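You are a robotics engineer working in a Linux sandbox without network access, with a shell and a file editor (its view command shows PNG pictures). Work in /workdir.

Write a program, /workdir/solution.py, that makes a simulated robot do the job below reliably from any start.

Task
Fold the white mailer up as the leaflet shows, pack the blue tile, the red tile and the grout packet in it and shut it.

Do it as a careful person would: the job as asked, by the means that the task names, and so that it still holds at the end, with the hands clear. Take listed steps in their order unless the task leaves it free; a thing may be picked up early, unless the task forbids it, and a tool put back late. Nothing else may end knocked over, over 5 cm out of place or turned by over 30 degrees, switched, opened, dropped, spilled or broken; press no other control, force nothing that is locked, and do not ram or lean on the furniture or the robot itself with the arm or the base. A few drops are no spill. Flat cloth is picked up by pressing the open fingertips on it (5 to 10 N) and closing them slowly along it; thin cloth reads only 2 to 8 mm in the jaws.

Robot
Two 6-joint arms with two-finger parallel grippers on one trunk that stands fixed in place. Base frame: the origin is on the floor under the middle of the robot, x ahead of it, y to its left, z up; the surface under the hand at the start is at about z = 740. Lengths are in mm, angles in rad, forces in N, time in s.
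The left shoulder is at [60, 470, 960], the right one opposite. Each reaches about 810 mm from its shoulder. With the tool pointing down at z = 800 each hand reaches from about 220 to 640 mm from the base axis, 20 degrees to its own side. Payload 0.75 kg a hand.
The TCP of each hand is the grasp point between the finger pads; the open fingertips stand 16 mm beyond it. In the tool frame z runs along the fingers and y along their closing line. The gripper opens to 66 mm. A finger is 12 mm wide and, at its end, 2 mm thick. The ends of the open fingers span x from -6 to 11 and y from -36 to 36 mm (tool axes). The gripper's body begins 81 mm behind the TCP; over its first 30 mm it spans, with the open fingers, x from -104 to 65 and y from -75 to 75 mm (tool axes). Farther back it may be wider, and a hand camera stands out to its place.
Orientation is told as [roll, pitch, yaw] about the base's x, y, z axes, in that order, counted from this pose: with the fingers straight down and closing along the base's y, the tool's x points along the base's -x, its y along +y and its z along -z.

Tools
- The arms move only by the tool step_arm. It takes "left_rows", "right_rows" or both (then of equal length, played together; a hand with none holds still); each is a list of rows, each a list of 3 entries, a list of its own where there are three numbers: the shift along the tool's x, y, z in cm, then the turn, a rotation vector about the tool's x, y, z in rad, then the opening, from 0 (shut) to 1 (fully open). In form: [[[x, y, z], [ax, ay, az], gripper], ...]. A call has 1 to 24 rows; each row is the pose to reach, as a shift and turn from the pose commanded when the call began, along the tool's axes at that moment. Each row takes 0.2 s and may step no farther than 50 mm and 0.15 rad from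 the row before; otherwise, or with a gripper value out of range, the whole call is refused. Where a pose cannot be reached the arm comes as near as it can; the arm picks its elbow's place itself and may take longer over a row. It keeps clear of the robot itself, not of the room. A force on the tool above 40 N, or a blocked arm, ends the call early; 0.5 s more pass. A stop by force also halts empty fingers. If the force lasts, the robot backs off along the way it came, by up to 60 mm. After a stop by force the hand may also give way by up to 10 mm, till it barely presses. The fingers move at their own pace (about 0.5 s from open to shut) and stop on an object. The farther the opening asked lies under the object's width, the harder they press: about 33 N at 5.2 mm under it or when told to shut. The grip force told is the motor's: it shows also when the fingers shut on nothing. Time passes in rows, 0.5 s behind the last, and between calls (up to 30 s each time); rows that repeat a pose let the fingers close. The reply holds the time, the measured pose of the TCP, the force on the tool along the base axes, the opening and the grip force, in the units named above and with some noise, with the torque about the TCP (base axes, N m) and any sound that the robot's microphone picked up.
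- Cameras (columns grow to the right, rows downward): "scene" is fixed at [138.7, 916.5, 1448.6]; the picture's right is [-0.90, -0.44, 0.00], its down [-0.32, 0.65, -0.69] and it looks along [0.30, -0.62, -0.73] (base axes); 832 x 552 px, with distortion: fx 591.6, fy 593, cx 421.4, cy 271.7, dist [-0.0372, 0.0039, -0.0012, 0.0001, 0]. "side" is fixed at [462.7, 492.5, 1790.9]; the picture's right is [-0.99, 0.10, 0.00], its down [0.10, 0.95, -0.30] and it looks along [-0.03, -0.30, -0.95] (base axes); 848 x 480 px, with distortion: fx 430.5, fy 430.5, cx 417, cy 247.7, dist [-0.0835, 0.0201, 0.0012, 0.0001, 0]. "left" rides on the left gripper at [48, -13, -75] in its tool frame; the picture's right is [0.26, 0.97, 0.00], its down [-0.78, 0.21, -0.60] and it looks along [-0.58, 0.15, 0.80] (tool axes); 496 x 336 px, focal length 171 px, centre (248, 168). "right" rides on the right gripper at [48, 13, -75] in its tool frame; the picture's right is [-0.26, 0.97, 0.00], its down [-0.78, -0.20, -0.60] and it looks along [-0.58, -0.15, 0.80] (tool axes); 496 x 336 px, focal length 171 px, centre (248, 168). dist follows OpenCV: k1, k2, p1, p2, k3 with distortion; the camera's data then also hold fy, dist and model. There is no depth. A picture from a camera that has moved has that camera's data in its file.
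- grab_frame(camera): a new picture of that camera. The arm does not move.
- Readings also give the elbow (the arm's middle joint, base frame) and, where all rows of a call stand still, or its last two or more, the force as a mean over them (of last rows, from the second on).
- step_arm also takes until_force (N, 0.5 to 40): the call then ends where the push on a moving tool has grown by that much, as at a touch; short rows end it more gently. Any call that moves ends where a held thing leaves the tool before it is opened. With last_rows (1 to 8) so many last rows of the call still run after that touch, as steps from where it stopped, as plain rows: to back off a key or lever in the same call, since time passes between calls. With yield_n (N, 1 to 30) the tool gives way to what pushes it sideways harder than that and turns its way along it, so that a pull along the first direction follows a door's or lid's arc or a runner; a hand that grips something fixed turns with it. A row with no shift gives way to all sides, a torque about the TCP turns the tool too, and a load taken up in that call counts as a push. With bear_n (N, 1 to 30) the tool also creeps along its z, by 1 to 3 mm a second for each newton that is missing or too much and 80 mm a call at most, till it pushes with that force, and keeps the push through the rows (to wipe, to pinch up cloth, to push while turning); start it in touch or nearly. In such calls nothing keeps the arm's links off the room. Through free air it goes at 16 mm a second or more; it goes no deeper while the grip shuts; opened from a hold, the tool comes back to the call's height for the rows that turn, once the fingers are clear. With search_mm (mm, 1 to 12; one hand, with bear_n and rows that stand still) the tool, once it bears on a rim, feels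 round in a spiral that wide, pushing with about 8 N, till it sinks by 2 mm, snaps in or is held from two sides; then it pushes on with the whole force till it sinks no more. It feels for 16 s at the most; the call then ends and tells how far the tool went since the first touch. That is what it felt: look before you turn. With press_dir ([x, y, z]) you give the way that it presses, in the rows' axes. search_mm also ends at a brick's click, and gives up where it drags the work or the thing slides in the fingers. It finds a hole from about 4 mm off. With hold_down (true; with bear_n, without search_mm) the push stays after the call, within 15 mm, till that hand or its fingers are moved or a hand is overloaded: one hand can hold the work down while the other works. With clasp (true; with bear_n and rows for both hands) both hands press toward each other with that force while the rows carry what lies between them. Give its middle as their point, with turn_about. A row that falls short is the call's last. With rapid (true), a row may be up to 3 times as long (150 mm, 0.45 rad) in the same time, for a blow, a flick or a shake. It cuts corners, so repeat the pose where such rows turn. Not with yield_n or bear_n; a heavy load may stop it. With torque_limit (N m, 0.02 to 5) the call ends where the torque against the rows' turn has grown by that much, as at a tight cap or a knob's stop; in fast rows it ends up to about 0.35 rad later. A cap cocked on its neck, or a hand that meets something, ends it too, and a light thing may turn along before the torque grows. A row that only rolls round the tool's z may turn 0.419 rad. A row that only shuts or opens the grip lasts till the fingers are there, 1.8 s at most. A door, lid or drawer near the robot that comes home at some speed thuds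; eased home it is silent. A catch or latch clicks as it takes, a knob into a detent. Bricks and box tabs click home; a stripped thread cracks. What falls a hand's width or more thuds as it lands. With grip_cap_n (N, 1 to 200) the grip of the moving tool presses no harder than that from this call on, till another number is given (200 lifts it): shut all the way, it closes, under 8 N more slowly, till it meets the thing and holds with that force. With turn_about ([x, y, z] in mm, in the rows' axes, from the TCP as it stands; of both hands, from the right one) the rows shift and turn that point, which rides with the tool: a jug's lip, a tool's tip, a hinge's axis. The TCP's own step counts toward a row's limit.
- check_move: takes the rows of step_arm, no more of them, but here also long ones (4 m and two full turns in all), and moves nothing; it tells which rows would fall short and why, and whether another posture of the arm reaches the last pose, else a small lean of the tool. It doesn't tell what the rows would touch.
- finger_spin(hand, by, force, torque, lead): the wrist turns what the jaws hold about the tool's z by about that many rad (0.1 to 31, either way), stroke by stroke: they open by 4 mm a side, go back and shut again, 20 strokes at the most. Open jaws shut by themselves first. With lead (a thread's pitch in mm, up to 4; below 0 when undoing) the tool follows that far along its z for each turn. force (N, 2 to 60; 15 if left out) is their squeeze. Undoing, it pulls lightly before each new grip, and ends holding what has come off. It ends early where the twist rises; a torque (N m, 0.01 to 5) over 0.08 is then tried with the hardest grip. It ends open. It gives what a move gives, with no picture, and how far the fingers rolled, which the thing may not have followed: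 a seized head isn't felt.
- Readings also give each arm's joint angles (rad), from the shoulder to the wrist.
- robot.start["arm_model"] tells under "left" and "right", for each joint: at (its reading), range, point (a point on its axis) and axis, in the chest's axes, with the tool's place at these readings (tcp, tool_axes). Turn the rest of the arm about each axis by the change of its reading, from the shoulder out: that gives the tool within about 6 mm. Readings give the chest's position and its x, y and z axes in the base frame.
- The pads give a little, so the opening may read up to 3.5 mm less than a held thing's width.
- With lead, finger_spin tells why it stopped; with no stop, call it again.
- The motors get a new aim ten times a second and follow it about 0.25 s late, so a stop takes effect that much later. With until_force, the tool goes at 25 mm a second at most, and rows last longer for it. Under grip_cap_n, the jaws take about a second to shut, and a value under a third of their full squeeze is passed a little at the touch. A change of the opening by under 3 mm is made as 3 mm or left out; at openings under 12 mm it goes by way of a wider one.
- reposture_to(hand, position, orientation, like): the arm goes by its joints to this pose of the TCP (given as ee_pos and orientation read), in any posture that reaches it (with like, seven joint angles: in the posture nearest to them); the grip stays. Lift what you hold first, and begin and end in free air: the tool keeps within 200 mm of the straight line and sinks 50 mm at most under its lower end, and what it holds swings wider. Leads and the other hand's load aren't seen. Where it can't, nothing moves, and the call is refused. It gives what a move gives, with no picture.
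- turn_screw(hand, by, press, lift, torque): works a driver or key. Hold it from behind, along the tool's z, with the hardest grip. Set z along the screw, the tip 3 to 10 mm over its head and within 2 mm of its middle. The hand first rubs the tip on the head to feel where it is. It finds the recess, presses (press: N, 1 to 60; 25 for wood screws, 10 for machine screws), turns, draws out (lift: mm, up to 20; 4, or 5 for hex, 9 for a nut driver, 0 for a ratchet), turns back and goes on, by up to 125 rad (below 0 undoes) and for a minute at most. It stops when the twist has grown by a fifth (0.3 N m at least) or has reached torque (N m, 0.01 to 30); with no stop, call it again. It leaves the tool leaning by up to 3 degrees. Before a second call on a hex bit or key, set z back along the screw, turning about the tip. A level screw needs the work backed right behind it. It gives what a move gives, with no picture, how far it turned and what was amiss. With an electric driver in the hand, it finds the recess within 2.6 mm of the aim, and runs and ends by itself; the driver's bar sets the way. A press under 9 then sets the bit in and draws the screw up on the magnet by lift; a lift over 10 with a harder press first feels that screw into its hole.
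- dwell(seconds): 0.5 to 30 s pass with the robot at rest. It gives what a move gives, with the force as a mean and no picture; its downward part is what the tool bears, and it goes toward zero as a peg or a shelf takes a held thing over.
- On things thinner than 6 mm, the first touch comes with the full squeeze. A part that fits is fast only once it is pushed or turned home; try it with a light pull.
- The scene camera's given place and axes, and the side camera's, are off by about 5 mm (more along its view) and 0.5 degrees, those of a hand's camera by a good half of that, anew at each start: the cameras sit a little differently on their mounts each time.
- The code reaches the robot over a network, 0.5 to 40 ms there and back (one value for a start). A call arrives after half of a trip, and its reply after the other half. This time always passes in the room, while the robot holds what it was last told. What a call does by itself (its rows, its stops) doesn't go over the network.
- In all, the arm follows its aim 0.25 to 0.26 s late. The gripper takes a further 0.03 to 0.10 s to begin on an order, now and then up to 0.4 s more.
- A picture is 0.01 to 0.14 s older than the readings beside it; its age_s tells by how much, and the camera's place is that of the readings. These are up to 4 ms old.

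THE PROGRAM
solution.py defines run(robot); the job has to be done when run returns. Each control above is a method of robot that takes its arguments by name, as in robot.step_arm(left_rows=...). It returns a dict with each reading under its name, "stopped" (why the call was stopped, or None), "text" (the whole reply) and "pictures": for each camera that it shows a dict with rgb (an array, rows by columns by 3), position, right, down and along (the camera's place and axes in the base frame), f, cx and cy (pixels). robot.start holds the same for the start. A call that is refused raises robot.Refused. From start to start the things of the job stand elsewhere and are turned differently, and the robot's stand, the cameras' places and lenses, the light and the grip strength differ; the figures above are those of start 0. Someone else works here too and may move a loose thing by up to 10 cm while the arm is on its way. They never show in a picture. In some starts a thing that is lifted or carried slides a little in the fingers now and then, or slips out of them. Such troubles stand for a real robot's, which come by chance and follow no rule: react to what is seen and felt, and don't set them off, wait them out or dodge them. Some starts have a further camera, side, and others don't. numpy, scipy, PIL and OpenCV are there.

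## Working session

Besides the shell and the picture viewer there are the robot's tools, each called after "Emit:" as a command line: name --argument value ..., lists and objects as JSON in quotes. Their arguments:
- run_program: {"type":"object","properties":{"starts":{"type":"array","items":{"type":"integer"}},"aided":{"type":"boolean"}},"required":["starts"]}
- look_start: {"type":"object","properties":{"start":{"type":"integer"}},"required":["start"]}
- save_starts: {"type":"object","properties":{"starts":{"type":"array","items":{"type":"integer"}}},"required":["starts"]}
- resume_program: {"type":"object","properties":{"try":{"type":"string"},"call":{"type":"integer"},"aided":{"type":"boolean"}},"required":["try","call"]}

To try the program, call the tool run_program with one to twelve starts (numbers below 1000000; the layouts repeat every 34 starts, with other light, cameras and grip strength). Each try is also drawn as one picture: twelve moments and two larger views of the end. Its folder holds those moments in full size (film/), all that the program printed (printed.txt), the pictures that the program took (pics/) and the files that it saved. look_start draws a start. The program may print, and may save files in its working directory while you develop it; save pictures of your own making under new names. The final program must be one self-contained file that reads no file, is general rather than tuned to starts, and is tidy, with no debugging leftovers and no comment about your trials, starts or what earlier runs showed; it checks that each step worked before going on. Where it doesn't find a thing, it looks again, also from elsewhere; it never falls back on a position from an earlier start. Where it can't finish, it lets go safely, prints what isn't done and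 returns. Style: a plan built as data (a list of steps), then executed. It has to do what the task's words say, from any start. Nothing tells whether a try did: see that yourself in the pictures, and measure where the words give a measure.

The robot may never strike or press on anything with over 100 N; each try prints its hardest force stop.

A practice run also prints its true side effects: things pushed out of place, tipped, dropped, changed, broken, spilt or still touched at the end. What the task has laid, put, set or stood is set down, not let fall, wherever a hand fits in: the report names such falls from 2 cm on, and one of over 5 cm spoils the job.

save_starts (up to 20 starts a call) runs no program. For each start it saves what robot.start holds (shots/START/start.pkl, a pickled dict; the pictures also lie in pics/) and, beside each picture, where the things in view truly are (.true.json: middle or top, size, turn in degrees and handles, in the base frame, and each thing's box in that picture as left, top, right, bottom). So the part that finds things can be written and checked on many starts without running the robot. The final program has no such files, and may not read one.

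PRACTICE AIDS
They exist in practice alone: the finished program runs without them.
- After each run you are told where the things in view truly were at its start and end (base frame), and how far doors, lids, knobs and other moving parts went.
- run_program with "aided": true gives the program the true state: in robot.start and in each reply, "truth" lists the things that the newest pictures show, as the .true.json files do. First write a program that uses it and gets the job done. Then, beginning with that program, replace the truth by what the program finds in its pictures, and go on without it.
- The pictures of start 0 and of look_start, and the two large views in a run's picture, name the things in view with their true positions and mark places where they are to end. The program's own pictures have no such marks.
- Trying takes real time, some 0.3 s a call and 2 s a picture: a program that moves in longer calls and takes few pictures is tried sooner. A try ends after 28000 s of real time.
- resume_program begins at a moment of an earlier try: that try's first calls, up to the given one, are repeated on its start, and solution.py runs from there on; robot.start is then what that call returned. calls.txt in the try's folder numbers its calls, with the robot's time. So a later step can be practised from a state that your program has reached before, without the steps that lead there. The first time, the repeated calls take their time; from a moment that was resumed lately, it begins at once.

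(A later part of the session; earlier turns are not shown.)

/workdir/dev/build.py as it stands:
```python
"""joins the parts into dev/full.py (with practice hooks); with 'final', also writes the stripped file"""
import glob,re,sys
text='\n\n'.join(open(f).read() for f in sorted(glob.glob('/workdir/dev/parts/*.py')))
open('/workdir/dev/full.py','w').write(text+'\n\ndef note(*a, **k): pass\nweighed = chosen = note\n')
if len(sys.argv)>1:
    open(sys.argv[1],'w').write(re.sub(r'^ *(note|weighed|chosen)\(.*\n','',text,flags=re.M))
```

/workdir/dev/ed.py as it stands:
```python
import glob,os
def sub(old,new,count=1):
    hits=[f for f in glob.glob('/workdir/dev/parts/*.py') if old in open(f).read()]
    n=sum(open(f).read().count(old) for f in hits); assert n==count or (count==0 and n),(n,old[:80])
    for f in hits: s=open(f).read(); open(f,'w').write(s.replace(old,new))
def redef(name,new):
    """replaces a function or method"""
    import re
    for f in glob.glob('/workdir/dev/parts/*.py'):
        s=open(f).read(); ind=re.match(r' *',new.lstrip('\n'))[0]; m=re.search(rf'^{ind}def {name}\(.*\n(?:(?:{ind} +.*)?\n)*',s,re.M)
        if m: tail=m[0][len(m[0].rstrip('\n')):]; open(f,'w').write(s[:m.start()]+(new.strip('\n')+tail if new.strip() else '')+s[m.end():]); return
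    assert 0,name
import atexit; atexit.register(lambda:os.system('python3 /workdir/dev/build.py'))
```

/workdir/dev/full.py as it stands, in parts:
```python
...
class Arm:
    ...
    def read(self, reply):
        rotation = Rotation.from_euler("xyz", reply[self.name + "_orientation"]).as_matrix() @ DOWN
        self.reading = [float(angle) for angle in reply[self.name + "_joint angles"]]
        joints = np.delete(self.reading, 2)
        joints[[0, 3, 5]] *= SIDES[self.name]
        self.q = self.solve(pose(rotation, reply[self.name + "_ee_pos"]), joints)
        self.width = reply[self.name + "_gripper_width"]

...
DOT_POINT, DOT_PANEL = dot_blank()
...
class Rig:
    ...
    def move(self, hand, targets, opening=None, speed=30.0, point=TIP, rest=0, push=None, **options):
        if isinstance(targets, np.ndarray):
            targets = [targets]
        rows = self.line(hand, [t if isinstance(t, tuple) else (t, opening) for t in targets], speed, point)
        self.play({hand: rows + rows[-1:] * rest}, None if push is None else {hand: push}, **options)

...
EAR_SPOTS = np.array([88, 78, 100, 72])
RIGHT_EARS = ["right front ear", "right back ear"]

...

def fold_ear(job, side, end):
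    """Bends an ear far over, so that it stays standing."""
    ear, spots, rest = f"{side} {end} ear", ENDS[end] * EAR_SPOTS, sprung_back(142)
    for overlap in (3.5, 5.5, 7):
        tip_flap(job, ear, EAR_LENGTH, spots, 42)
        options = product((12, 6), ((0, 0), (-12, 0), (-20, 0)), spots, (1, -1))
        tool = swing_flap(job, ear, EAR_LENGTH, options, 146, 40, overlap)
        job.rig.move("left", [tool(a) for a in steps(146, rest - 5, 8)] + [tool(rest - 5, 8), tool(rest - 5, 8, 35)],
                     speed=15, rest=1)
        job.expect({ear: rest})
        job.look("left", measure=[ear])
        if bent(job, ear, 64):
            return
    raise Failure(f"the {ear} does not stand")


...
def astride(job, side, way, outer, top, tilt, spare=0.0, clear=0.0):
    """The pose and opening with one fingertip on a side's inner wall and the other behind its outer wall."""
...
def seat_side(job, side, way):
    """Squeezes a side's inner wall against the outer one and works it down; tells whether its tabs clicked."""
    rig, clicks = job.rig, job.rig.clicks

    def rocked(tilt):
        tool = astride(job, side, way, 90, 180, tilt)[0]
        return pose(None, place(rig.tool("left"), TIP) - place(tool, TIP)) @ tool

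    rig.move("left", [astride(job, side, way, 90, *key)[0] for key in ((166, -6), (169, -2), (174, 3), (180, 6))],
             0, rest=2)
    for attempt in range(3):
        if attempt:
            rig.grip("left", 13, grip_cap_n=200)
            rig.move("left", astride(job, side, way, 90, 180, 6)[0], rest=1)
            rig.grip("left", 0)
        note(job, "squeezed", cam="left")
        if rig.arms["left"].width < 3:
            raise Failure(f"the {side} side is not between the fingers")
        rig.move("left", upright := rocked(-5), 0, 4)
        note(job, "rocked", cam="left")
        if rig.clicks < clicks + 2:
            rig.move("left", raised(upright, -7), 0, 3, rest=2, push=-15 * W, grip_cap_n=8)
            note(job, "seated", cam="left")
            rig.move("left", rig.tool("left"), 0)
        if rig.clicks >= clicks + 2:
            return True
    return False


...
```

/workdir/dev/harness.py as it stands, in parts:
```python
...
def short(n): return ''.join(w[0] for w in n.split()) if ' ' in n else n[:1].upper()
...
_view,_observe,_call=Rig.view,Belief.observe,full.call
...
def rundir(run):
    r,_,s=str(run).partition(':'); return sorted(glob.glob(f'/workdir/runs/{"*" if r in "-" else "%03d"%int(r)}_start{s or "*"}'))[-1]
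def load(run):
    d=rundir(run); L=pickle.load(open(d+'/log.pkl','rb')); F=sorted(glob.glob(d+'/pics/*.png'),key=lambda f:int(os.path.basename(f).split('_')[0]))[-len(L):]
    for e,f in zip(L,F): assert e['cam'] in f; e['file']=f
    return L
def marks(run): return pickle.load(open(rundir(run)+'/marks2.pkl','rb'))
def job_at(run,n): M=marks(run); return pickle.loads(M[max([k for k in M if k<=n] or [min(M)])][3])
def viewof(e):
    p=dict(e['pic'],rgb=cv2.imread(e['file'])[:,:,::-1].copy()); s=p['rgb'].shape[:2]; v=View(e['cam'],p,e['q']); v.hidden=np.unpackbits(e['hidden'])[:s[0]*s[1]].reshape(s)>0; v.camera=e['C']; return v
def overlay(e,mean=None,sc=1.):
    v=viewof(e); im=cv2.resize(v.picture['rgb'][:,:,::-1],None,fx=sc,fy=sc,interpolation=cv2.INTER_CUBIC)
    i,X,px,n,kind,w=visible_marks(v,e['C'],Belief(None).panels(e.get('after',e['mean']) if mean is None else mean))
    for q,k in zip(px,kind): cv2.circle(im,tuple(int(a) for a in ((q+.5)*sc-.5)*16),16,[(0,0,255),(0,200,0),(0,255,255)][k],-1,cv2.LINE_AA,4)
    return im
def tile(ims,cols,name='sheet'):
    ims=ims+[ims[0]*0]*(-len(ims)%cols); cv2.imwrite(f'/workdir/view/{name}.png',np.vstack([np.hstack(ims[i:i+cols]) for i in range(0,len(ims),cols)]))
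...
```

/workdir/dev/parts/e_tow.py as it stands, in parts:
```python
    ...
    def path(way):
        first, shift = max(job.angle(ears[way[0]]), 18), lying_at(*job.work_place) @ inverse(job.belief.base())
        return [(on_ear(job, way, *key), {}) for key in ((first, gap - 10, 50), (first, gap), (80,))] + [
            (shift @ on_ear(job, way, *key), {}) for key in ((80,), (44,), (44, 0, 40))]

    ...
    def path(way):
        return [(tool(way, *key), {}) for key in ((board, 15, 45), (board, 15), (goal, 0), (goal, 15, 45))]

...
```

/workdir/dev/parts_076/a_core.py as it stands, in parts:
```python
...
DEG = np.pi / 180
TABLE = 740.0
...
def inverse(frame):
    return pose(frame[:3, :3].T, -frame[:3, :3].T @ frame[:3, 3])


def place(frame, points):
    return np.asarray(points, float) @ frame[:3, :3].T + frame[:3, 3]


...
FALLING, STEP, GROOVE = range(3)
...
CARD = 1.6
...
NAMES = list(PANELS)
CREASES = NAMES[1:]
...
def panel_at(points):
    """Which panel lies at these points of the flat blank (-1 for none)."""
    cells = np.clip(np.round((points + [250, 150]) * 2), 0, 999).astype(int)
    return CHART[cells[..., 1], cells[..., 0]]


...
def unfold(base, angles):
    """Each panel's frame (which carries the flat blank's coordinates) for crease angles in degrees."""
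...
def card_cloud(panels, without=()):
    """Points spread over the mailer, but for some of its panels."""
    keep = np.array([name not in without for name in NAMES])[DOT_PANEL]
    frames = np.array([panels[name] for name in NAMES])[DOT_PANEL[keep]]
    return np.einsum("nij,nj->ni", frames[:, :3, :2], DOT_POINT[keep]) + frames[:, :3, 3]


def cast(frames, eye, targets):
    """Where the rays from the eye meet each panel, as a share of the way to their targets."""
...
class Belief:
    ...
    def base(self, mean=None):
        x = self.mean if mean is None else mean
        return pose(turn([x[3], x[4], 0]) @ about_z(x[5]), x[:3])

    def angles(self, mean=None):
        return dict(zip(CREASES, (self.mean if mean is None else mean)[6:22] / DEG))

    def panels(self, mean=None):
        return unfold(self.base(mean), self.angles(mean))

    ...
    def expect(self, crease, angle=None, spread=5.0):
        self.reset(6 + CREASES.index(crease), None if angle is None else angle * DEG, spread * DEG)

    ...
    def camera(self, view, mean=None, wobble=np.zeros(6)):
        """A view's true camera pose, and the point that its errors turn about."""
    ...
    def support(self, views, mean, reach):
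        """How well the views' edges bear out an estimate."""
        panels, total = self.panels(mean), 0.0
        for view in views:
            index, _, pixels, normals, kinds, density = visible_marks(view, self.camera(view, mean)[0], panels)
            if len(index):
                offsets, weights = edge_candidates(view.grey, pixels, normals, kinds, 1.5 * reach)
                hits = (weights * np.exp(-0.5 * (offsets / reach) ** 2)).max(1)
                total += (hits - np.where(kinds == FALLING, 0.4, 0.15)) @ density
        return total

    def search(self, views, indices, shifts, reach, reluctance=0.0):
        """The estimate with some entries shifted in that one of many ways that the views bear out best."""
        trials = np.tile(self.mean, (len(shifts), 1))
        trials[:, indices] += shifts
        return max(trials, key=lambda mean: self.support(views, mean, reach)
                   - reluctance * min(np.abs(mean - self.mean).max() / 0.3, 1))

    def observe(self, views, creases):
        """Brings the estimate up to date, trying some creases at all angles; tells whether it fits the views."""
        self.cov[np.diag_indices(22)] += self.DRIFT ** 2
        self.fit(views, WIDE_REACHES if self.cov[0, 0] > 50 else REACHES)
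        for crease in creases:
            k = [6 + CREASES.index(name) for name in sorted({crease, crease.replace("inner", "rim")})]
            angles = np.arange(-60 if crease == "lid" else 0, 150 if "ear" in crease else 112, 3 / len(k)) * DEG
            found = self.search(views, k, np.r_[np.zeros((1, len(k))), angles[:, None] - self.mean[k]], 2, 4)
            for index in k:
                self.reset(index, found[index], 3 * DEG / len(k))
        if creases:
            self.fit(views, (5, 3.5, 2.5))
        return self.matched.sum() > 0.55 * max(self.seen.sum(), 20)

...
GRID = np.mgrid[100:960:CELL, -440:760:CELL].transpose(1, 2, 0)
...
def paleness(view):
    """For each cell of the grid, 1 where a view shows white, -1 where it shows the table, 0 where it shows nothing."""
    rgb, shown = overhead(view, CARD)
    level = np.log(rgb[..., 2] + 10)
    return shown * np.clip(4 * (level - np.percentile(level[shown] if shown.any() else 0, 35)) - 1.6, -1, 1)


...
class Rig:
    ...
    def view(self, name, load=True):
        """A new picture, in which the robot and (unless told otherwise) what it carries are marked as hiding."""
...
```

```bash
cd /workdir/dev; cat > raw.py <<'E'
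# raw.py RUN:START CALL0 CALL1 cols scale cams : pictures of an unaided try
from harness import *
a=sys.argv[1:]; d=rundir(a[0]); sc=float(a[4]) if len(a)>4 else .6; cams=(a[5] if len(a)>5 else 'left').split(',')
ims=[]
for f in sorted(glob.glob(d+'/pics/*.png')):
    n,c=os.path.basename(f)[:-4].split('_')
    if int(a[1])<=int(n)<=int(a[2]) and c in cams:
        im=cv2.resize(cv2.imread(f),(int(496*sc),int(336*sc)),interpolation=cv2.INTER_AREA); cv2.putText(im,n+c[0],(3,14),0,.5,(0,255,255),1); ims.append(im)
tile(ims,int(a[3]) if len(a)>3 else 4)
E
ls ../runs/077_start2070/pics | grep png | sed 's/.png//; s/_left/l/; s/_right/r/; s/_scene/s/; s/_side/i/' | tr '\n' ' '
```

```text
000l 000r 000s 000i 006l 007s 008i 010l 013l 017l 021l 025l 029l 032l 034s 035i 037l 040l 042l 043s 044i 047l 058l 059s 061l 072l 073s 077l 088l 089s 090i 092l 093s 094i 098l 099s 100i 103r 106r 110r 113r 117r 119s 120i 122r 128l 138l 140l 150l 153l 157l 160l 164l 167l 177l 180l 185l 188l 199l 201l 205l 208l 214l 215r 217l 225l 226r 228l 238l 240l 254l 255r 256s 257i 260l 266l 267r 270r 275l 276r 278l 289l 290r 291s 292i 298l 299r 300s 301i 304l 305r 306s 307i 315l 316r 317s 318i 321l 322r 323s 324i 332l 333r 334s 335i 338l 339r 340s 341i 349l 350r 351s 352i 354l 355r 356s 357i 
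```

```bash
cd /workdir/dev; python3 raw.py 77:2070 185 215 3 0.85 left
```

```text
(no output)
```

View /workdir/view/sheet.png

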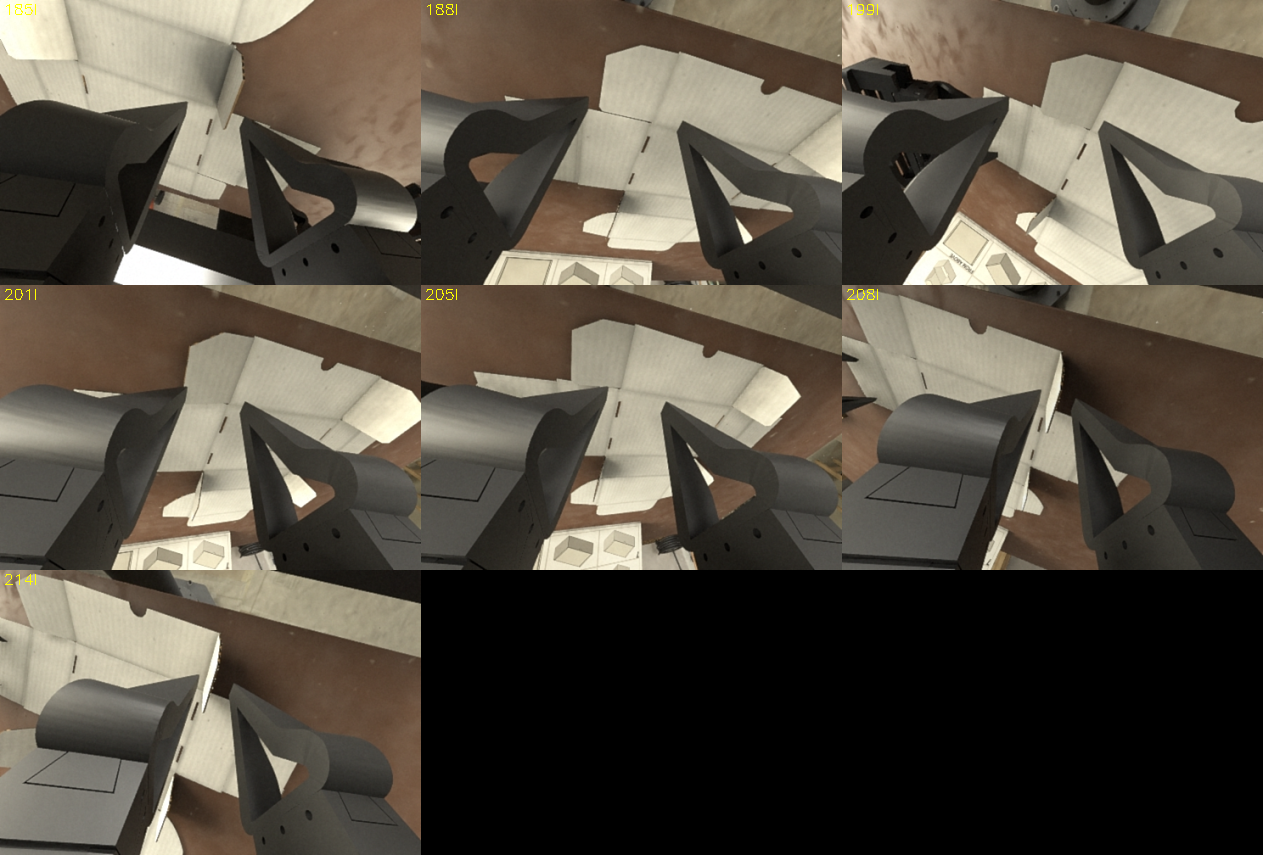

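```bash
cd /workdir/dev; a=$(grep -n "^def unfold" parts/a_core.py | cut -d: -f1); b=$(grep -n "^class Belief" parts/a_core.py | cut -d: -f1); sed -n "${a},${b}p" parts/a_core.py | grep -v '^$' | sed -n '18,125p'; cat relook.py
```

```text
    frames = np.array([panels[name] for name in NAMES])[DOT_PANEL[keep]]
    return np.einsum("nij,nj->ni", frames[:, :3, :2], DOT_POINT[keep]) + frames[:, :3, 3]
def cast(frames, eye, targets):
    """Where the rays from the eye meet each panel, as a share of the way to their targets."""
    origin = np.einsum("pji,pj->pi", frames[:, :3, :3], eye - frames[:, :3, 3])[:, None]
    rays = (targets - eye) @ frames[:, :3, :3]
    share = -origin[..., 2] / np.where(np.abs(rays[..., 2]) < 1e-9, 1e-9, rays[..., 2])
    hit = panel_at(origin[..., :2] + share[..., None] * rays[..., :2]) == np.arange(len(frames))[:, None]
    return np.where(hit & (share > 0), share, np.inf)
def visible_marks(view, camera, panels):
    """The marks that a view shows: index, place, pixel, normal in the picture, kind of edge and weight."""
    picture, eye = view.picture, camera[:3, 3]
    frames = np.array([panels[name] for name in NAMES])
    axes = frames[MARK_PANEL, :3, :3]
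    points, tangents, outward = (np.einsum("nij,nj->ni", axes, v) for v in (MARK_POINT, MARK_TANGENT, MARK_OUTWARD))
    points = points + frames[MARK_PANEL, :3, 3]
    distance = np.linalg.norm(points - eye, axis=1)
    rays = (points - eye) / distance[:, None]
    points -= CARD / 2 * axes[:, :, 2] * np.sign(dot(axes[:, :, 2], rays))[:, None]
    aside = np.cross(tangents, rays)
    pixels = project(picture, camera, points)
    index = np.nonzero((rays @ camera[:3, 2] > 0.35) & in_frame(picture, pixels) & (dot(aside, aside) > 0.06))[0]
    index = index[~view.hidden[pixels[index, 1].round().astype(int), pixels[index, 0].round().astype(int)]]
    points, pixels, distance, sort = points[index], pixels[index], distance[index], MARK_SORT[index]
    aside = unit(aside[index]) * np.where(dot(aside, outward)[index] < 0, -1, 1)[:, None]
    keep = np.ones(len(index), bool)
    for k in (-1, 0, 1):
        shares = cast(frames, eye, points + k * aside * np.maximum(2.5 * distance / picture["f"], 2.5)[:, None])
        shares[MARK_PANEL[index], np.arange(len(index))] = np.inf
        behind = (shares.min(0) - 1) * distance
        keep &= behind > (-9 if k else -2.5)
    backdrop = np.abs(dot(frames[shares.argmin(0), :3, 2], axes[index, :, 2]))
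    flatness = np.array([0] + [panels[name][:3, 2] @ panels[PANELS[name][0]][:3, 2] for name in CREASES])
    on_card = (sort == CUT) & np.isfinite(behind)
    keep &= ~(on_card & (behind < 12) & (backdrop > 0.9)) & ~((sort == FOLD) & (flatness[MARK_PANEL[index]] > 0.85))
    kinds = np.where(sort == SLOT, GROOVE, np.where(on_card | (sort == FOLD), STEP, FALLING))
    along = project(picture, camera, points + tangents[index]) - pixels
    normals = unit(along)[:, ::-1] * [1, -1]
    normals *= np.sign(dot(project(picture, camera, points + aside) - pixels, normals))[:, None]
    weights = np.minimum(1.25 * np.linalg.norm(along, axis=1), 1)
    return tuple(a[keep] for a in (index, points, pixels, normals, kinds, weights))
class View:
    """A picture, with the joint angles of the arm that took it and what the robot hides in it."""
    def __init__(self, name, picture, q):
        self.name, self.picture, self.q = name, picture, q
        self.camera = self.hidden = None
        self.grey = cv2.GaussianBlur(picture["rgb"][:, :, 1:].mean(2).astype(np.float32), (0, 0), 0.6)
class Belief:
# relook.py RUN:START CALL "creases expr" : observes again with the logged views of a look
from harness import *
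import harness
def again(run,n,creases):
    L=load(run); k=max(i for i,e in enumerate(L) if e['n']<=n); E=[L[k]]
    while L[k-1]['n']==E[0]['n']-1 and L[k-1]['tag'] in('look','<listcomp>'): k-=1; E.insert(0,L[k])
    job=job_at(run,n); b=job.belief; b.mean=E[0]['mean'].copy(); b.cov=np.diag(E[0]['cov']); t=time.time()
    ok=harness._observe(b,[viewof(e) for e in E],creases)
    A={}; [A.update(e['angles']) for e in E]
    print(run,n,ok,'%d/%d %.1fs'%(b.matched.sum(),b.seen.sum(),time.time()-t),' '.join(f'{short(k)}~{v:.0f}/{A[k]:.0f}' for k,v in b.angles().items() if k in A and (abs(v-A[k])>5 or k in creases)))
if __name__=='__main__':
    for a in sys.argv[2:]: r,n=a.rsplit(':',1); again(r,int(n),eval(sys.argv[1]))
```

```bash
cd /workdir/dev; cat > v_ear.py <<'E'
# measures ears in logged single views with a wrong expectation
from harness import *
import harness
def one(run):
    L=load(run); M=marks(run); K=sorted(M); out=[]
    for a,c in zip(K,K[1:]):
        if not M[c][0].startswith('fold_ear'): continue
        ear=M[c][0][9:]+' ear'; E=[e for e in L if a<e['n']<=c and e['tag'] in('look','<listcomp>')][-2:]
        for e,guess in zip(E,(74,74)):
            b=job_at(run,c).belief; b.mean=e['mean'].copy(); b.cov=np.diag(e['cov']); b.expect(ear,guess); v=[viewof(e)]
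            harness._observe(b,v,[ear]); t=e['angles'].get(ear,-1); k=6+CREASES.index(ear); m=b.mean.copy(); m[k]=(74 if t<40 else 13)*DEG
            i=NAMES.index(ear); out.append('%s %.0f/%.0f(%.0f %d/%d)'%(short(ear)[:2],b.angles()[ear],t,b.support(v,b.mean,2)-b.support(v,m,2),b.matched[i],b.seen[i]))
    return run+' '+' '.join(out)
if __name__=='__main__':
    from multiprocessing import Pool
    for l in Pool(2).imap(one,['76:%d'%s for s in (1023,1029,1035,1038,1039,1042,1043,1044)]): print(l)
E
python3 v_ear.py; grep -n "def edge_candidates" -A26 parts/a_core.py
```

```text
76:1023 
76:1029 
76:1035 
76:1038 
76:1039 
76:1042 
76:1043 
76:1044 
293:def edge_candidates(grey, pixels, normals, kinds, reach):
294-    """For each point the offsets of the three likeliest edges, and their weights."""
295-    offsets, strength = edge_strength(grey, pixels, normals, kinds, reach)
296-    before, here, after = strength[:, :-2], strength[:, 1:-1], strength[:, 2:]
297-    peak = (here >= before) & (here > after)
298-    fine = 0.25 * (before - after) / np.minimum(before - 2 * here + after, -1e-6)
299-    least = np.where(kinds == FALLING, 0.05, 0.02)[:, None]
300-    weight = peak * np.clip((here - least) / (2.5 * least), 0, 1) * np.where(kinds == FALLING, 1, 0.6)[:, None]
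301-    best = np.argsort(-weight - 1e-3 * here, 1)[:, :3]
302-    return np.take_along_axis(offsets[1:-1] + fine * peak, best, 1), np.take_along_axis(weight, best, 1)
303-
304-
305-def robust_step(jacobian, offsets, weights, information, pull, reach):
306-    """One round of fitting to edge candidates under a Gaussian prior."""
307-    step = np.zeros(len(pull))
308-    rows = np.arange(len(offsets))
309-    for scale in np.geomspace(0.8 * reach, max(reach / 5, 0.8), 6):
310-        miss = offsets - (jacobian @ step)[:, None]
311-        fit = weights / (1 + (miss / scale) ** 2) ** 2
312-        best = fit.argmax(1)
313-        weight = fit[rows, best] / (1.5 * scale) ** 2
314-        normal = jacobian.T @ (jacobian * weight[:, None]) + information
315-        step = np.linalg.solve(normal, jacobian.T @ (weight * offsets[rows, best]) + pull)
316-    return step, normal, (np.abs(miss[rows, best]) < 1.3) & (weights[rows, best] > 0)
317-
318-
319-def seat_camera(mount, pictures, opening):
```

```bash
cd /workdir/dev; sed -i "s/E=\[e for e in L if a<e\['n'\]<=c and e\['tag'\] in('look','<listcomp>')\]/E=[e for e in L if a<e['n']<=c and 'after' in e]/" v_ear.py; python3 - <<'E'
from harness import *
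M=marks('76:1023'); print([(k,M[k][0]) for k in sorted(M)][:8]); print([(e['n'],e['tag']) for e in load('76:1023') if 100<e['n']<140])
E
python3 v_ear.py
```

```text
[(36, 'survey'), (72, 'slide_mailer'), (89, 'calibrate right'), (94, 'pin_blank'), (100, 'pin_blank'), (118, 'pin_blank'), (136, 'pin_blank'), (155, 'pin_blank')]
[(102, 'look'), (110, 'tipped'), (112, 'look'), (114, 'look'), (118, 'look'), (120, 'look'), (128, 'tipped'), (130, 'look'), (132, 'look'), (136, 'look'), (138, 'look')]
76:1023 
76:1029 
76:1035 
76:1038 
76:1039 
76:1042 
76:1043 
76:1044 
```

```bash
cd /workdir/dev; python3 - <<'E'
s=open('v_ear.py').read()
s=s.replace("M=marks(run); K=sorted(M)","M={int(l.split()[0]):[' '.join(l.split()[2:5])] for l in open(rundir(run)+'/log.txt') if 'MARK fold_ear' in l}; K=[0]+sorted(M)")
open('v_ear.py','w').write(s)
E
python3 v_ear.py
```

```text
76:1023 lf 43/43(26 43/43) lf 74/74(27 41/41) lb 15/16(8 23/23) lb 74/74(27 37/38) rb 15/14(6 20/20) rb 73/73(22 26/28) rf 17/16(14 19/22) rf 74/74(26 34/37)
76:1029 lf 43/43(26 43/43) lf 74/73(27 43/43) lb 15/16(6 22/22) lb 74/74(28 43/43) rb 15/15(7 23/24) rb 73/73(23 38/43) rf 16/15(11 19/20) rf 74/74(21 33/37)
76:1035 lf 43/43(22 39/43) lf 74/73(26 43/43) lb 15/15(9 24/24) lb 73/74(28 41/41) rb 15/14(18 24/24) rb 73/73(26 42/43) rf 17/16(17 22/22) rf 75/74(28 32/37)
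76:1038 lf 44/43(25 42/43) lf 74/74(26 42/43) lb 15/16(8 23/23) lb 74/74(28 43/43) rb 17/16(4 19/19) rb 74/74(24 27/28) rf 16/16(17 24/24) rf 74/74(29 43/43)
76:1039 lf 43/43(26 43/43) lf 74/74(25 39/39) lb 15/16(7 23/23) lb 73/74(26 38/38) rb 13/14(12 22/23) rb 75/74(23 34/39) rf 18/16(9 21/21) rf 74/74(23 34/37)
76:1042 lf 15/15(12 24/24) lf 74/74(25 38/38) lb 43/43(28 43/43) lb 73/73(26 36/37) rb 75/12(0 14/31) rb 74/74(25 28/28) rf 70/16(4 23/26) rf 73/74(24 38/39)
76:1043 lf 15/15(11 21/21) lf 74/73(25 39/39) lb 44/44(28 43/43) lb 73/74(25 37/37) rb 12/13(13 22/22) rb 73/73(24 39/41) rf 17/16(14 21/21) rf 73/73(25 37/37)
76:1044 lf 15/16(9 24/24) lf 74/74(26 42/42) lb 44/44(29 43/43) lb 74/74(27 41/42) rb 62/14(3 23/28) rb 74/73(21 26/28) rf 16/16(8 24/24) rf 72/74(29 40/43)
```

```bash
cd /workdir/dev; grep -n "def edge_strength" -A14 parts/a_core.py; cat > t.py <<'E'
from harness import *
import harness
ims=[]
for run,ear in (('76:1042','right back ear'),('76:1042','right front ear'),('76:1044','right back ear')):
    c=[int(l.split()[0]) for l in open(rundir(run)+'/log.txt') if 'MARK fold_ear '+ear[:-4] in l][0]
    e=[e for e in load(run) if e['n']<=c and 'after' in e][-2]
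    b=job_at(run,c).belief; v=[viewof(e)]; k=6+CREASES.index(ear)
    def curve(m):
        m=m.copy(); o=[]
        for a in range(0,100,6): m[k]=a*DEG; o.append(b.support(v,m,2))
        return np.round(o).astype(int)
    print(curve(e['after']))
    b.mean=e['mean'].copy(); b.cov=np.diag(e['cov']); b.expect(ear,74); harness._observe(b,v,[ear]); print(curve(b.mean),(b.mean-e['after'])[:3])
    ims.append(overlay(e,b.mean,1.6)[30:400,200:620])
tile(ims,3)
E
python3 t.py
```

```text
282:def edge_strength(grey, pixels, normals, kinds, reach):
283-    """Offsets along each normal, and how much the picture there looks like that kind of edge."""
284-    offsets = np.arange(-reach - 2, reach + 2.01, 0.5)
285-    along = normals[:, None, ::-1] * [-1.5, 1.5]
286-    across = pixels[:, None] + offsets[:, None] * normals[:, None]
287-    profile = sum(lookup(grey, across + k * along) for k in (-1, 0, 1)) / 600
288-    fall = profile[:, 2:-6] - profile[:, 6:-2]
289-    groove = np.minimum(profile[:, :-8], profile[:, 8:]) - profile[:, 4:-4]
290-    return offsets[4:-4], np.choose(kinds[:, None], [fall, np.abs(fall), groove])
291-
292-
293-def edge_candidates(grey, pixels, normals, kinds, reach):
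294-    """For each point the offsets of the three likeliest edges, and their weights."""
295-    offsets, strength = edge_strength(grey, pixels, normals, kinds, reach)
296-    before, here, after = strength[:, :-2], strength[:, 1:-1], strength[:, 2:]
[60 65 74 67 65 66 72 72 71 69 71 72 72 72 71 71 71]
[60 64 73 67 64 66 70 71 70 70 72 72 72 72 71 71 71] [ 0.1 -0.2  0. ]
[32 33 46 51 34 31 36 35 34 35 35 38 45 41 40 38 37]
[35 36 47 46 34 31 34 33 33 32 33 36 45 43 42 40 38] [-0.2  1.4  0.1]
[75 78 84 85 82 81 86 85 84 82 85 86 86 85 85 85 85]
[75 78 84 85 82 81 86 85 84 82 85 86 86 85 85 85 85] [-0.  -0.1  0. ]
```

View /workdir/view/sheet.png

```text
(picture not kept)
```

```bash
cd /workdir/dev; grep -n "^def paleness" -A16 parts/a_core.py; grep -n "DOT_POINT" -B1 -A1 parts/a_core.py | head -20; grep -n "^def lookup" -A5 parts/a_core.py; grep -n "^def in_frame" -A4 parts/a_core.py; grep -n "^def spread_dots\|^def .*dots" -A10 parts/a_core.py; python3 -c "
from full import *
print(len(DOT_POINT),np.bincount(DOT_PANEL),NAMES)"
```

```text
690:def paleness(view):
691-    """For each cell of the grid, 1 where a view shows white, -1 where it shows the table, 0 where it shows nothing."""
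692-    rgb, shown = overhead(view, CARD)
693-    level = np.log(rgb[..., 2] + 10)
694-    return shown * np.clip(4 * (level - np.percentile(level[shown] if shown.any() else 0, 35)) - 1.6, -1, 1)
695-
696-
697-def match_blank(pale):
698-    """The x, y and yaw at which the flat blank best fits a map of paleness."""
699-    cells, best = np.mgrid[-85:86, -85:86].transpose(1, 2, 0) * CELL, (-np.inf,)
700-    for yaw in np.arange(-180, 180, 3) * DEG:
701-        shape = (panel_at(cells @ about_z(yaw)[:2, :2]) >= 0).astype(np.float32)
702-        ring = cv2.dilate(shape, np.ones((9, 9))) - shape
703-        match = cv2.filter2D(pale.astype(np.float32), -1, shape / shape.sum() - ring / ring.sum(),
704-                             borderType=cv2.BORDER_CONSTANT) * (GRID[..., 0] < 600)
705-        best = max(best, (match.max(), *GRID.reshape(-1, 2)[match.argmax()], yaw))
706-    return best[1:]
466-
467:DOT_POINT, DOT_PANEL = dot_blank()
468-
--
473-    frames = np.array([panels[name] for name in NAMES])[DOT_PANEL[keep]]
474:    return np.einsum("nij,nj->ni", frames[:, :3, :2], DOT_POINT[keep]) + frames[:, :3, 3]
475-
263:def lookup(image, pixels):
264-    pixels = pixels.astype(np.float32)
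265-    return cv2.remap(image, pixels[..., 0], pixels[..., 1], cv2.INTER_LINEAR, borderMode=cv2.BORDER_REPLICATE)
266-
267-
268-def hull_mask(picture, camera, solids, grow):
258:def in_frame(picture, pixels, margin=3):
259-    size = np.array(picture["rgb"].shape[1::-1])
260-    return ((pixels > margin) & (pixels < size - 1 - margin)).all(-1)
261-
262-
1023 [131  88  72 107  87  61  18  63  54  36  37  61  18  63  54  36  37] ['floor', 'front', 'back', 'lid', 'tuck', 'right outer', 'right rim', 'right inner', 'right wing', 'right front ear', 'right back ear', 'left outer', 'left rim', 'left inner', 'left wing', 'left front ear', 'left back ear']
```

```bash
cd /workdir/dev; python3 - <<'E'
from ed import *
sub('''                total += (hits - np.where(kinds == FALLING, 0.4, 0.15)) @ density
        return total
''','''                total += (hits - np.where(kinds == FALLING, 0.4, 0.15)) @ density
        return total

    def cover(self, views):
        """A function that rates an estimate by the white that it explains where the blank would lie flat."""
        spots = card_cloud(unfold(self.base(), dict.fromkeys(CREASES, 0))) - [0, 0, CARD]
        shown = [(view.camera[:3, 3], paleness(view, spots)) for view in views]

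        def rating(mean):
            frames = np.array(list(map(self.panels(mean).get, NAMES)))
            return sum(0.5 * pale @ np.isfinite(cast(frames, eye, spots)).any(0) for eye, pale in shown)

        return rating
''')
sub('''    def search(self, views, indices, shifts, reach, reluctance=0.0):''','''    def search(self, views, indices, shifts, reach, bonus=lambda mean: 0):''')
sub('''        return max(trials, key=lambda mean: self.support(views, mean, reach)
                   - reluctance * min(np.abs(mean - self.mean).max() / 0.3, 1))
''','''        return max(trials, key=lambda mean: self.support(views, mean, reach) + bonus(mean))
''')
sub('''        for crease in creases:
            k = [6 +''','''        cover = self.cover(views) if creases else None
        for crease in creases:
            k = [6 +''')
sub('''angles[:, None] - self.mean[k]], 2, 4)
''','''angles[:, None] - self.mean[k]], 2,
                                lambda mean: cover(mean) - min(np.abs(mean - self.mean).max() / 0.075, 4))
''')
E
grep -n "^def overhead" -B6 -A9 parts/a_core.py; grep -n "overhead(" parts/*.py; grep -n "^def unfold" -A12 parts/a_core.py
```

```text
687-
688-def block(name, count=2):
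689-    """A lattice of points through a thing, in its own frame, whose origin is the middle of its underside."""
690-    return (np.mgrid[:count, :count, :2].reshape(3, -1).T / [count - 1, count - 1, 1] - [0.5, 0.5, 0]) * SIZES[name]
691-
692-
693:def overhead(view, height):
694-    """A view's picture laid out on the grid at a height over the table, and which cells it shows."""
695-    points = np.dstack([GRID, np.full(GRID.shape[:2], TABLE + height)])
696-    pixels = project(view.picture, view.camera, points)
697-    shown = (in_frame(view.picture, pixels) & (lookup(view.hidden.astype(np.uint8), pixels) == 0)
698-             & (unit(points - view.camera[:3, 3]) @ view.camera[:3, 2] > 0.5) & (GRID[..., 0] > STAND_FRONT + 25))
699-    return lookup(view.picture["rgb"], pixels).astype(np.float32), shown
700-
701-
702-def paleness(view):
parts/a_core.py:693:def overhead(view, height):
parts/a_core.py:704:    rgb, shown = overhead(view, CARD)
parts/a_core.py:732:    votes = sum(shown * (tint(rgb, name) > 0) for rgb, shown in (overhead(view, 20) for view in views))
450:def unfold(base, angles):
451-    """Each panel's frame (which carries the flat blank's coordinates) for crease angles in degrees."""
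452-    frames = {"floor": base @ pose(None, [0, 0, CARD / 2])}
453-    for name in CREASES:
454-        parent, pivot, axis, _ = PANELS[name]
455-        angle = angles.get(name, 0) * DEG
456-        frames[name] = frames[parent] @ nudge([0, 0, 0, axis[0] * angle, axis[1] * angle, 0], [*pivot, 0])
457-    return frames
458-
459-
460-def dot_blank():
461-    """Points spread over the flat blank, and their panels."""
462-    grid = np.mgrid[-240:241:15, -135:316:15].reshape(2, -1).T
```

```bash
cd /workdir/dev; python3 - <<'E'
from ed import *
sub('''        spots = card_cloud(unfold(self.base(), dict.fromkeys(CREASES, 0))) - [0, 0, CARD]
        shown = [(view.camera[:3, 3], paleness(view, spots)) for view in views]
''','''        spots = grid_at(0)[::3, ::3]
        flat = panel_at(place(inverse(self.base()), spots)[..., :2]) >= 0
        spots, shown = spots[flat], [(view.camera[:3, 3], paleness(view)[::3, ::3][flat]) for view in views]
''')
sub('''def overhead(view, height):''','''def grid_at(height):
    return np.dstack([GRID, np.full(GRID.shape[:2], TABLE + height)])


def overhead(view, height):''')
sub('''    points = np.dstack([GRID, np.full(GRID.shape[:2], TABLE + height)])
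''','''    points = grid_at(height)
''')
E
grep -n "^CELL\|^GRID" parts/a_core.py; sed -i "s/b.support(v,b.mean,2)-b.support(v,m,2)/b.support(v,b.mean,2)-b.support(v,m,2)+b.cover(v)(b.mean)-b.cover(v)(m)/; s/(%.0f %d\/%d)/(%.0f)/; s/,b.matched\[i\],b.seen\[i\]//" v_ear.py; time python3 v_ear.py
```

```text
685:CELL = 4.0
686:GRID = np.mgrid[100:960:CELL, -440:760:CELL].transpose(1, 2, 0)
76:1023 lf 43/43(28) lf 74/74(35) lb 72/16(1) lb 74/74(35) rb 75/14(0) rb 73/73(33) rf 65/16(8) rf 74/74(38)
76:1029 lf 43/43(30) lf 74/73(35) lb 15/16(18) lb 74/74(36) rb 73/15(1) rb 73/73(31) rf 66/15(5) rf 81/74(33)
76:1035 lf 43/43(25) lf 74/73(34) lb 73/15(0) lb 73/74(35) rb 15/14(21) rb 73/73(34) rf 17/16(13) rf 75/74(39)
76:1038 lf 44/43(27) lf 74/74(35) lb 74/16(0) lb 74/74(36) rb 17/16(13) rb 74/74(34) rf 16/16(26) rf 74/74(35)
76:1039 lf 43/43(28) lf 74/74(34) lb 15/16(19) lb 73/74(34) rb 13/14(11) rb 75/74(32) rf 18/16(11) rf 74/74(32)
76:1042 lf 15/15(24) lf 74/74(34) lb 43/43(31) lb 73/73(34) rb 13/12(11) rb 74/74(34) rf 15/16(17) rf 73/74(31)
76:1043 lf 72/15(4) lf 74/73(33) lb 44/44(31) lb 73/74(33) rb 71/13(3) rb 73/73(32) rf 66/16(5) rf 73/73(34)
76:1044 lf 15/16(19) lf 74/74(33) lb 44/44(31) lb 74/74(34) rb 62/14(3) rb 74/73(31) rf 16/16(17) rf 72/74(36)
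real	0m12.382s
user	0m14.650s
sys	0m0.789s
```

```bash
cd /workdir/dev; python3 - <<'E'
from ed import *
sub('''        spots = grid_at(0)[::3, ::3]
        flat = panel_at(place(inverse(self.base()), spots)[..., :2]) >= 0
        spots, shown = spots[flat], [(view.camera[:3, 3], paleness(view)[::3, ::3][flat]) for view in views]
''','''        flat = panel_at(place(inverse(self.base()), grid_at(0))[..., :2]) >= 0
        around = cv2.dilate(flat.astype(np.uint8), np.ones((21, 21))) > flat
        flat &= (np.indices(flat.shape) % 3 == 0).all(0)
        spots, shown = grid_at(0)[flat], [(view.camera[:3, 3], paleness(view, around)[flat]) for view in views]
''')
redef('paleness','''def paleness(view, mostly_table=True):
    """For each cell of the grid, 1 where a view shows white, -1 where it shows the table, 0 where it shows nothing."""
    rgb, shown = overhead(view, CARD)
    level = np.log(rgb[..., 2] + 10)
    table = level[shown & mostly_table]
    return shown * (np.clip(4 * (level - np.percentile(table, 35)) - 1.6, -1, 1) if len(table) > 50 else 0.0)
''')
E
python3 v_ear.py
```

```text
76:1023 lf 43/43(28) lf 74/74(34) lb 15/16(18) lb 74/74(35) rb 15/14(18) rb 73/73(32) rf 17/16(21) rf 74/74(38)
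76:1029 lf 43/43(30) lf 74/73(35) lb 15/16(18) lb 74/74(36) rb 15/15(18) rb 73/73(30) rf 16/15(12) rf 81/74(32)
76:1035 lf 43/43(25) lf 74/73(34) lb 15/15(20) lb 73/74(35) rb 15/14(28) rb 73/73(34) rf 17/16(26) rf 75/74(39)
76:1038 lf 44/43(27) lf 74/74(35) lb 15/16(19) lb 74/74(36) rb 17/16(14) rb 74/74(34) rf 16/16(26) rf 74/74(35)
76:1039 lf 43/43(28) lf 74/74(33) lb 15/16(19) lb 73/74(34) rb 13/14(23) rb 75/74(31) rf 18/16(14) rf 74/74(31)
76:1042 lf 15/15(25) lf 74/74(34) lb 43/43(31) lb 73/73(34) rb 13/12(13) rb 74/74(34) rf 15/16(19) rf 73/74(31)
76:1043 lf 15/15(23) lf 74/73(33) lb 44/44(31) lb 73/74(33) rb 12/13(24) rb 73/73(32) rf 17/16(18) rf 73/73(34)
76:1044 lf 15/16(21) lf 74/74(33) lb 44/44(31) lb 74/74(34) rb 15/14(10) rb 74/73(31) rf 16/16(19) rf 72/74(33)
```

```bash
cd /workdir/dev; cat > v_all.py <<'E'
# redoes all logged measuring looks; lists errors over 4 degrees, then/now/true
from harness import *
import harness,re
BACK={short(k):k for k in CREASES}
def one(run):
    L=load(run); out=[]; N=0; T=0
    for l in open(rundir(run)+'/log.txt'):
        w=l.split()
        if len(w)>2 and w[1]=='look' and (m:=re.findall(r' (\w+):(-?\d+)',l)):
            n=int(w[0]); E=[e for e in L if n-len(w[2])<e['n']<=n]; b=job_at(run,n).belief; b.mean=E[0]['mean'].copy(); b.cov=np.diag(E[0]['cov']); t=time.time()
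            harness._observe(b,[viewof(e) for e in E],[BACK[k] for k,_ in m]); T+=time.time()-t
            A={}; [A.update(e['angles']) for e in E]; a=b.angles(); o=b.angles(E[-1]['after'])
            for k,_ in m:
                k=BACK[k]; f=lambda d:d[k]+(d.get(k.replace('inner','rim'),d[k]) if 'inner' in k else 0); N+=1
                if k in A and max(abs(f(a)-f(A)),abs(f(o)-f(A)))>4: out.append(f'{n}{short(k)} {f(o):.0f}/{f(a):.0f}/{f(A):.0f}')
    return f'{run} n={N} {T:.0f}s '+'; '.join(out)
if __name__=='__main__':
    from multiprocessing import Pool
    for l in Pool(2).imap(one,['%s:%s'%(sys.argv[1],d.rsplit('start')[1]) for d in sorted(glob.glob('/workdir/runs/%03d_*'%int(sys.argv[1])))]): print(l)
E
python3 v_all.py 76; python3 - <<'E'
from ed import *
sub("0.5 * pale @ np.isfinite","0.5 * pale.clip(-0.3) @ np.isfinite")
E
python3 v_all.py 76
```

```text
76:1023 n=45 30s 516lw 94/94/88; 536T 111/111/104; 546lw 94/94/89
76:1029 n=45 31s 160rfe 74/81/74; 355ri 185/184/180; 561T 112/111/104
76:1035 n=45 39s 
76:1038 n=45 39s 352ri 99/92/90; 376ri 176/176/180; 529rw 93/93/88; 546T 109/109/104; 546rw 93/93/89
76:1039 n=45 29s 538T 112/112/104
76:1042 n=45 30s 330ri 92/99/92; 492rw 93/93/88; 512T 112/112/104
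76:1043 n=46 31s 254lo 46/93/46; 529lw 93/93/88; 546lw 93/93/88; 556rw 89/78/89
76:1044 n=47 31s 302li 185/185/180; 356ro 90/90/85; 380ri 185/185/180
76:1023 n=45 39s 516lw 94/94/88; 536T 111/111/104; 546lw 94/94/89
76:1029 n=45 26s 160rfe 74/81/74; 355ri 185/184/180; 561T 112/111/104
76:1035 n=45 33s 
76:1038 n=45 35s 352ri 99/92/90; 376ri 176/176/180; 529rw 93/93/88; 546T 109/109/104; 546rw 93/93/89
76:1039 n=45 35s 538T 112/112/104
76:1042 n=45 34s 330ri 92/99/92; 492rw 93/93/88; 512T 112/112/104
76:1043 n=46 26s 529lw 93/93/88; 546lw 93/93/88; 556rw 89/78/89
76:1044 n=47 25s 302li 185/185/180; 356ro 90/90/85; 380ri 185/185/180
```

```bash
cd /workdir/dev; python3 - <<'E'
from ed import *
sub('bonus=lambda mean: 0):','doubts=lambda trials: 0):')
sub('''        return max(trials, key=lambda mean: self.support(views, mean, reach) + bonus(mean))
''','''        return trials[np.argmax(np.array([self.support(views, mean, reach) for mean in trials]) - doubts(trials))]
''')
sub('''    def cover(self, views):
        """A function that rates an estimate by the white that it explains where the blank would lie flat."""
''','''    def doubter(self, views):
        """A function that doubts estimates if they are far from this one, or leave white on the table unexplained."""
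''')
sub('''        def rating(mean):
''','''        def explained(mean):
''')
sub('''        return rating
''','''        def doubts(trials):
            white = np.array(list(map(explained, trials)))
            return np.maximum(white.max() - white - 3, 0) + np.minimum(np.abs(trials - self.mean).max(1) / 0.075, 4)

        return doubts
''')
sub("0.5 * pale.clip(-0.3) @","0.8 * pale.clip(-0.3) @")
sub('''        cover = self.cover(views) if creases else None
''','''        doubts = self.doubter(views) if creases else None
''')
sub('''angles[:, None] - self.mean[k]], 2,
                                lambda mean: cover(mean) - min(np.abs(mean - self.mean).max() / 0.075, 4))
''','''angles[:, None] - self.mean[k]], 2, doubts)
''')
sub('''    rig.move("left", [astride(job, side, way, 90, *key)[0] for key in ((166, -6), (169, -2), (174, 3), (180, 6))],
             0, rest=2)
    for attempt in range(3):
        if attempt:
''','''    squeezed = False
    with suppress(Failure):
        rig.move("left", [astride(job, side, way, 90, *key)[0] for key in ((166, -6), (169, -2), (174, 3), (180, 6))],
                 0, rest=2)
        squeezed = True
    for attempt in range(3):
        if attempt or not squeezed:
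''')
E
sed -i 's/+b.cover(v)(b.mean)-b.cover(v)(m)//' v_ear.py; python3 v_all.py 76; python3 v_ear.py | sed -E 's/\([-0-9]+\)//g'
```

```text
76:1023 n=45 41s 516lw 94/94/88; 536T 111/111/104; 546lw 94/94/89
76:1029 n=45 36s 355ri 185/184/180; 561T 112/111/104
76:1035 n=45 28s 
76:1038 n=45 26s 352ri 99/92/90; 376ri 176/176/180; 529rw 93/93/88; 546T 109/109/104; 546rw 93/93/89
76:1039 n=45 24s 538T 112/112/104
76:1042 n=45 24s 330ri 92/99/92; 492rw 93/93/88; 512T 112/112/104
76:1043 n=46 30s 529lw 93/93/88; 546lw 93/93/88; 556rw 89/78/89
76:1044 n=47 31s 302li 185/185/180; 356ro 90/90/85; 380ri 185/185/180
76:1023 lf 43/43 lf 74/74 lb 15/16 lb 74/74 rb 15/14 rb 73/73 rf 17/16 rf 74/74
76:1029 lf 43/43 lf 74/73 lb 15/16 lb 74/74 rb 15/15 rb 73/73 rf 16/15 rf 74/74
76:1035 lf 43/43 lf 74/73 lb 15/15 lb 73/74 rb 15/14 rb 73/73 rf 17/16 rf 75/74
76:1038 lf 44/43 lf 74/74 lb 15/16 lb 74/74 rb 17/16 rb 74/74 rf 16/16 rf 74/74
76:1039 lf 43/43 lf 74/74 lb 15/16 lb 73/74 rb 13/14 rb 75/74 rf 18/16 rf 74/74
76:1042 lf 15/15 lf 74/74 lb 43/43 lb 73/73 rb 13/12 rb 74/74 rf 15/16 rf 73/74
76:1043 lf 15/15 lf 74/73 lb 44/44 lb 73/74 rb 12/13 rb 73/73 rf 17/16 rf 73/73
76:1044 lf 15/16 lf 74/74 lb 44/44 lb 74/74 rb 15/14 rb 74/73 rf 16/16 rf 72/74
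```

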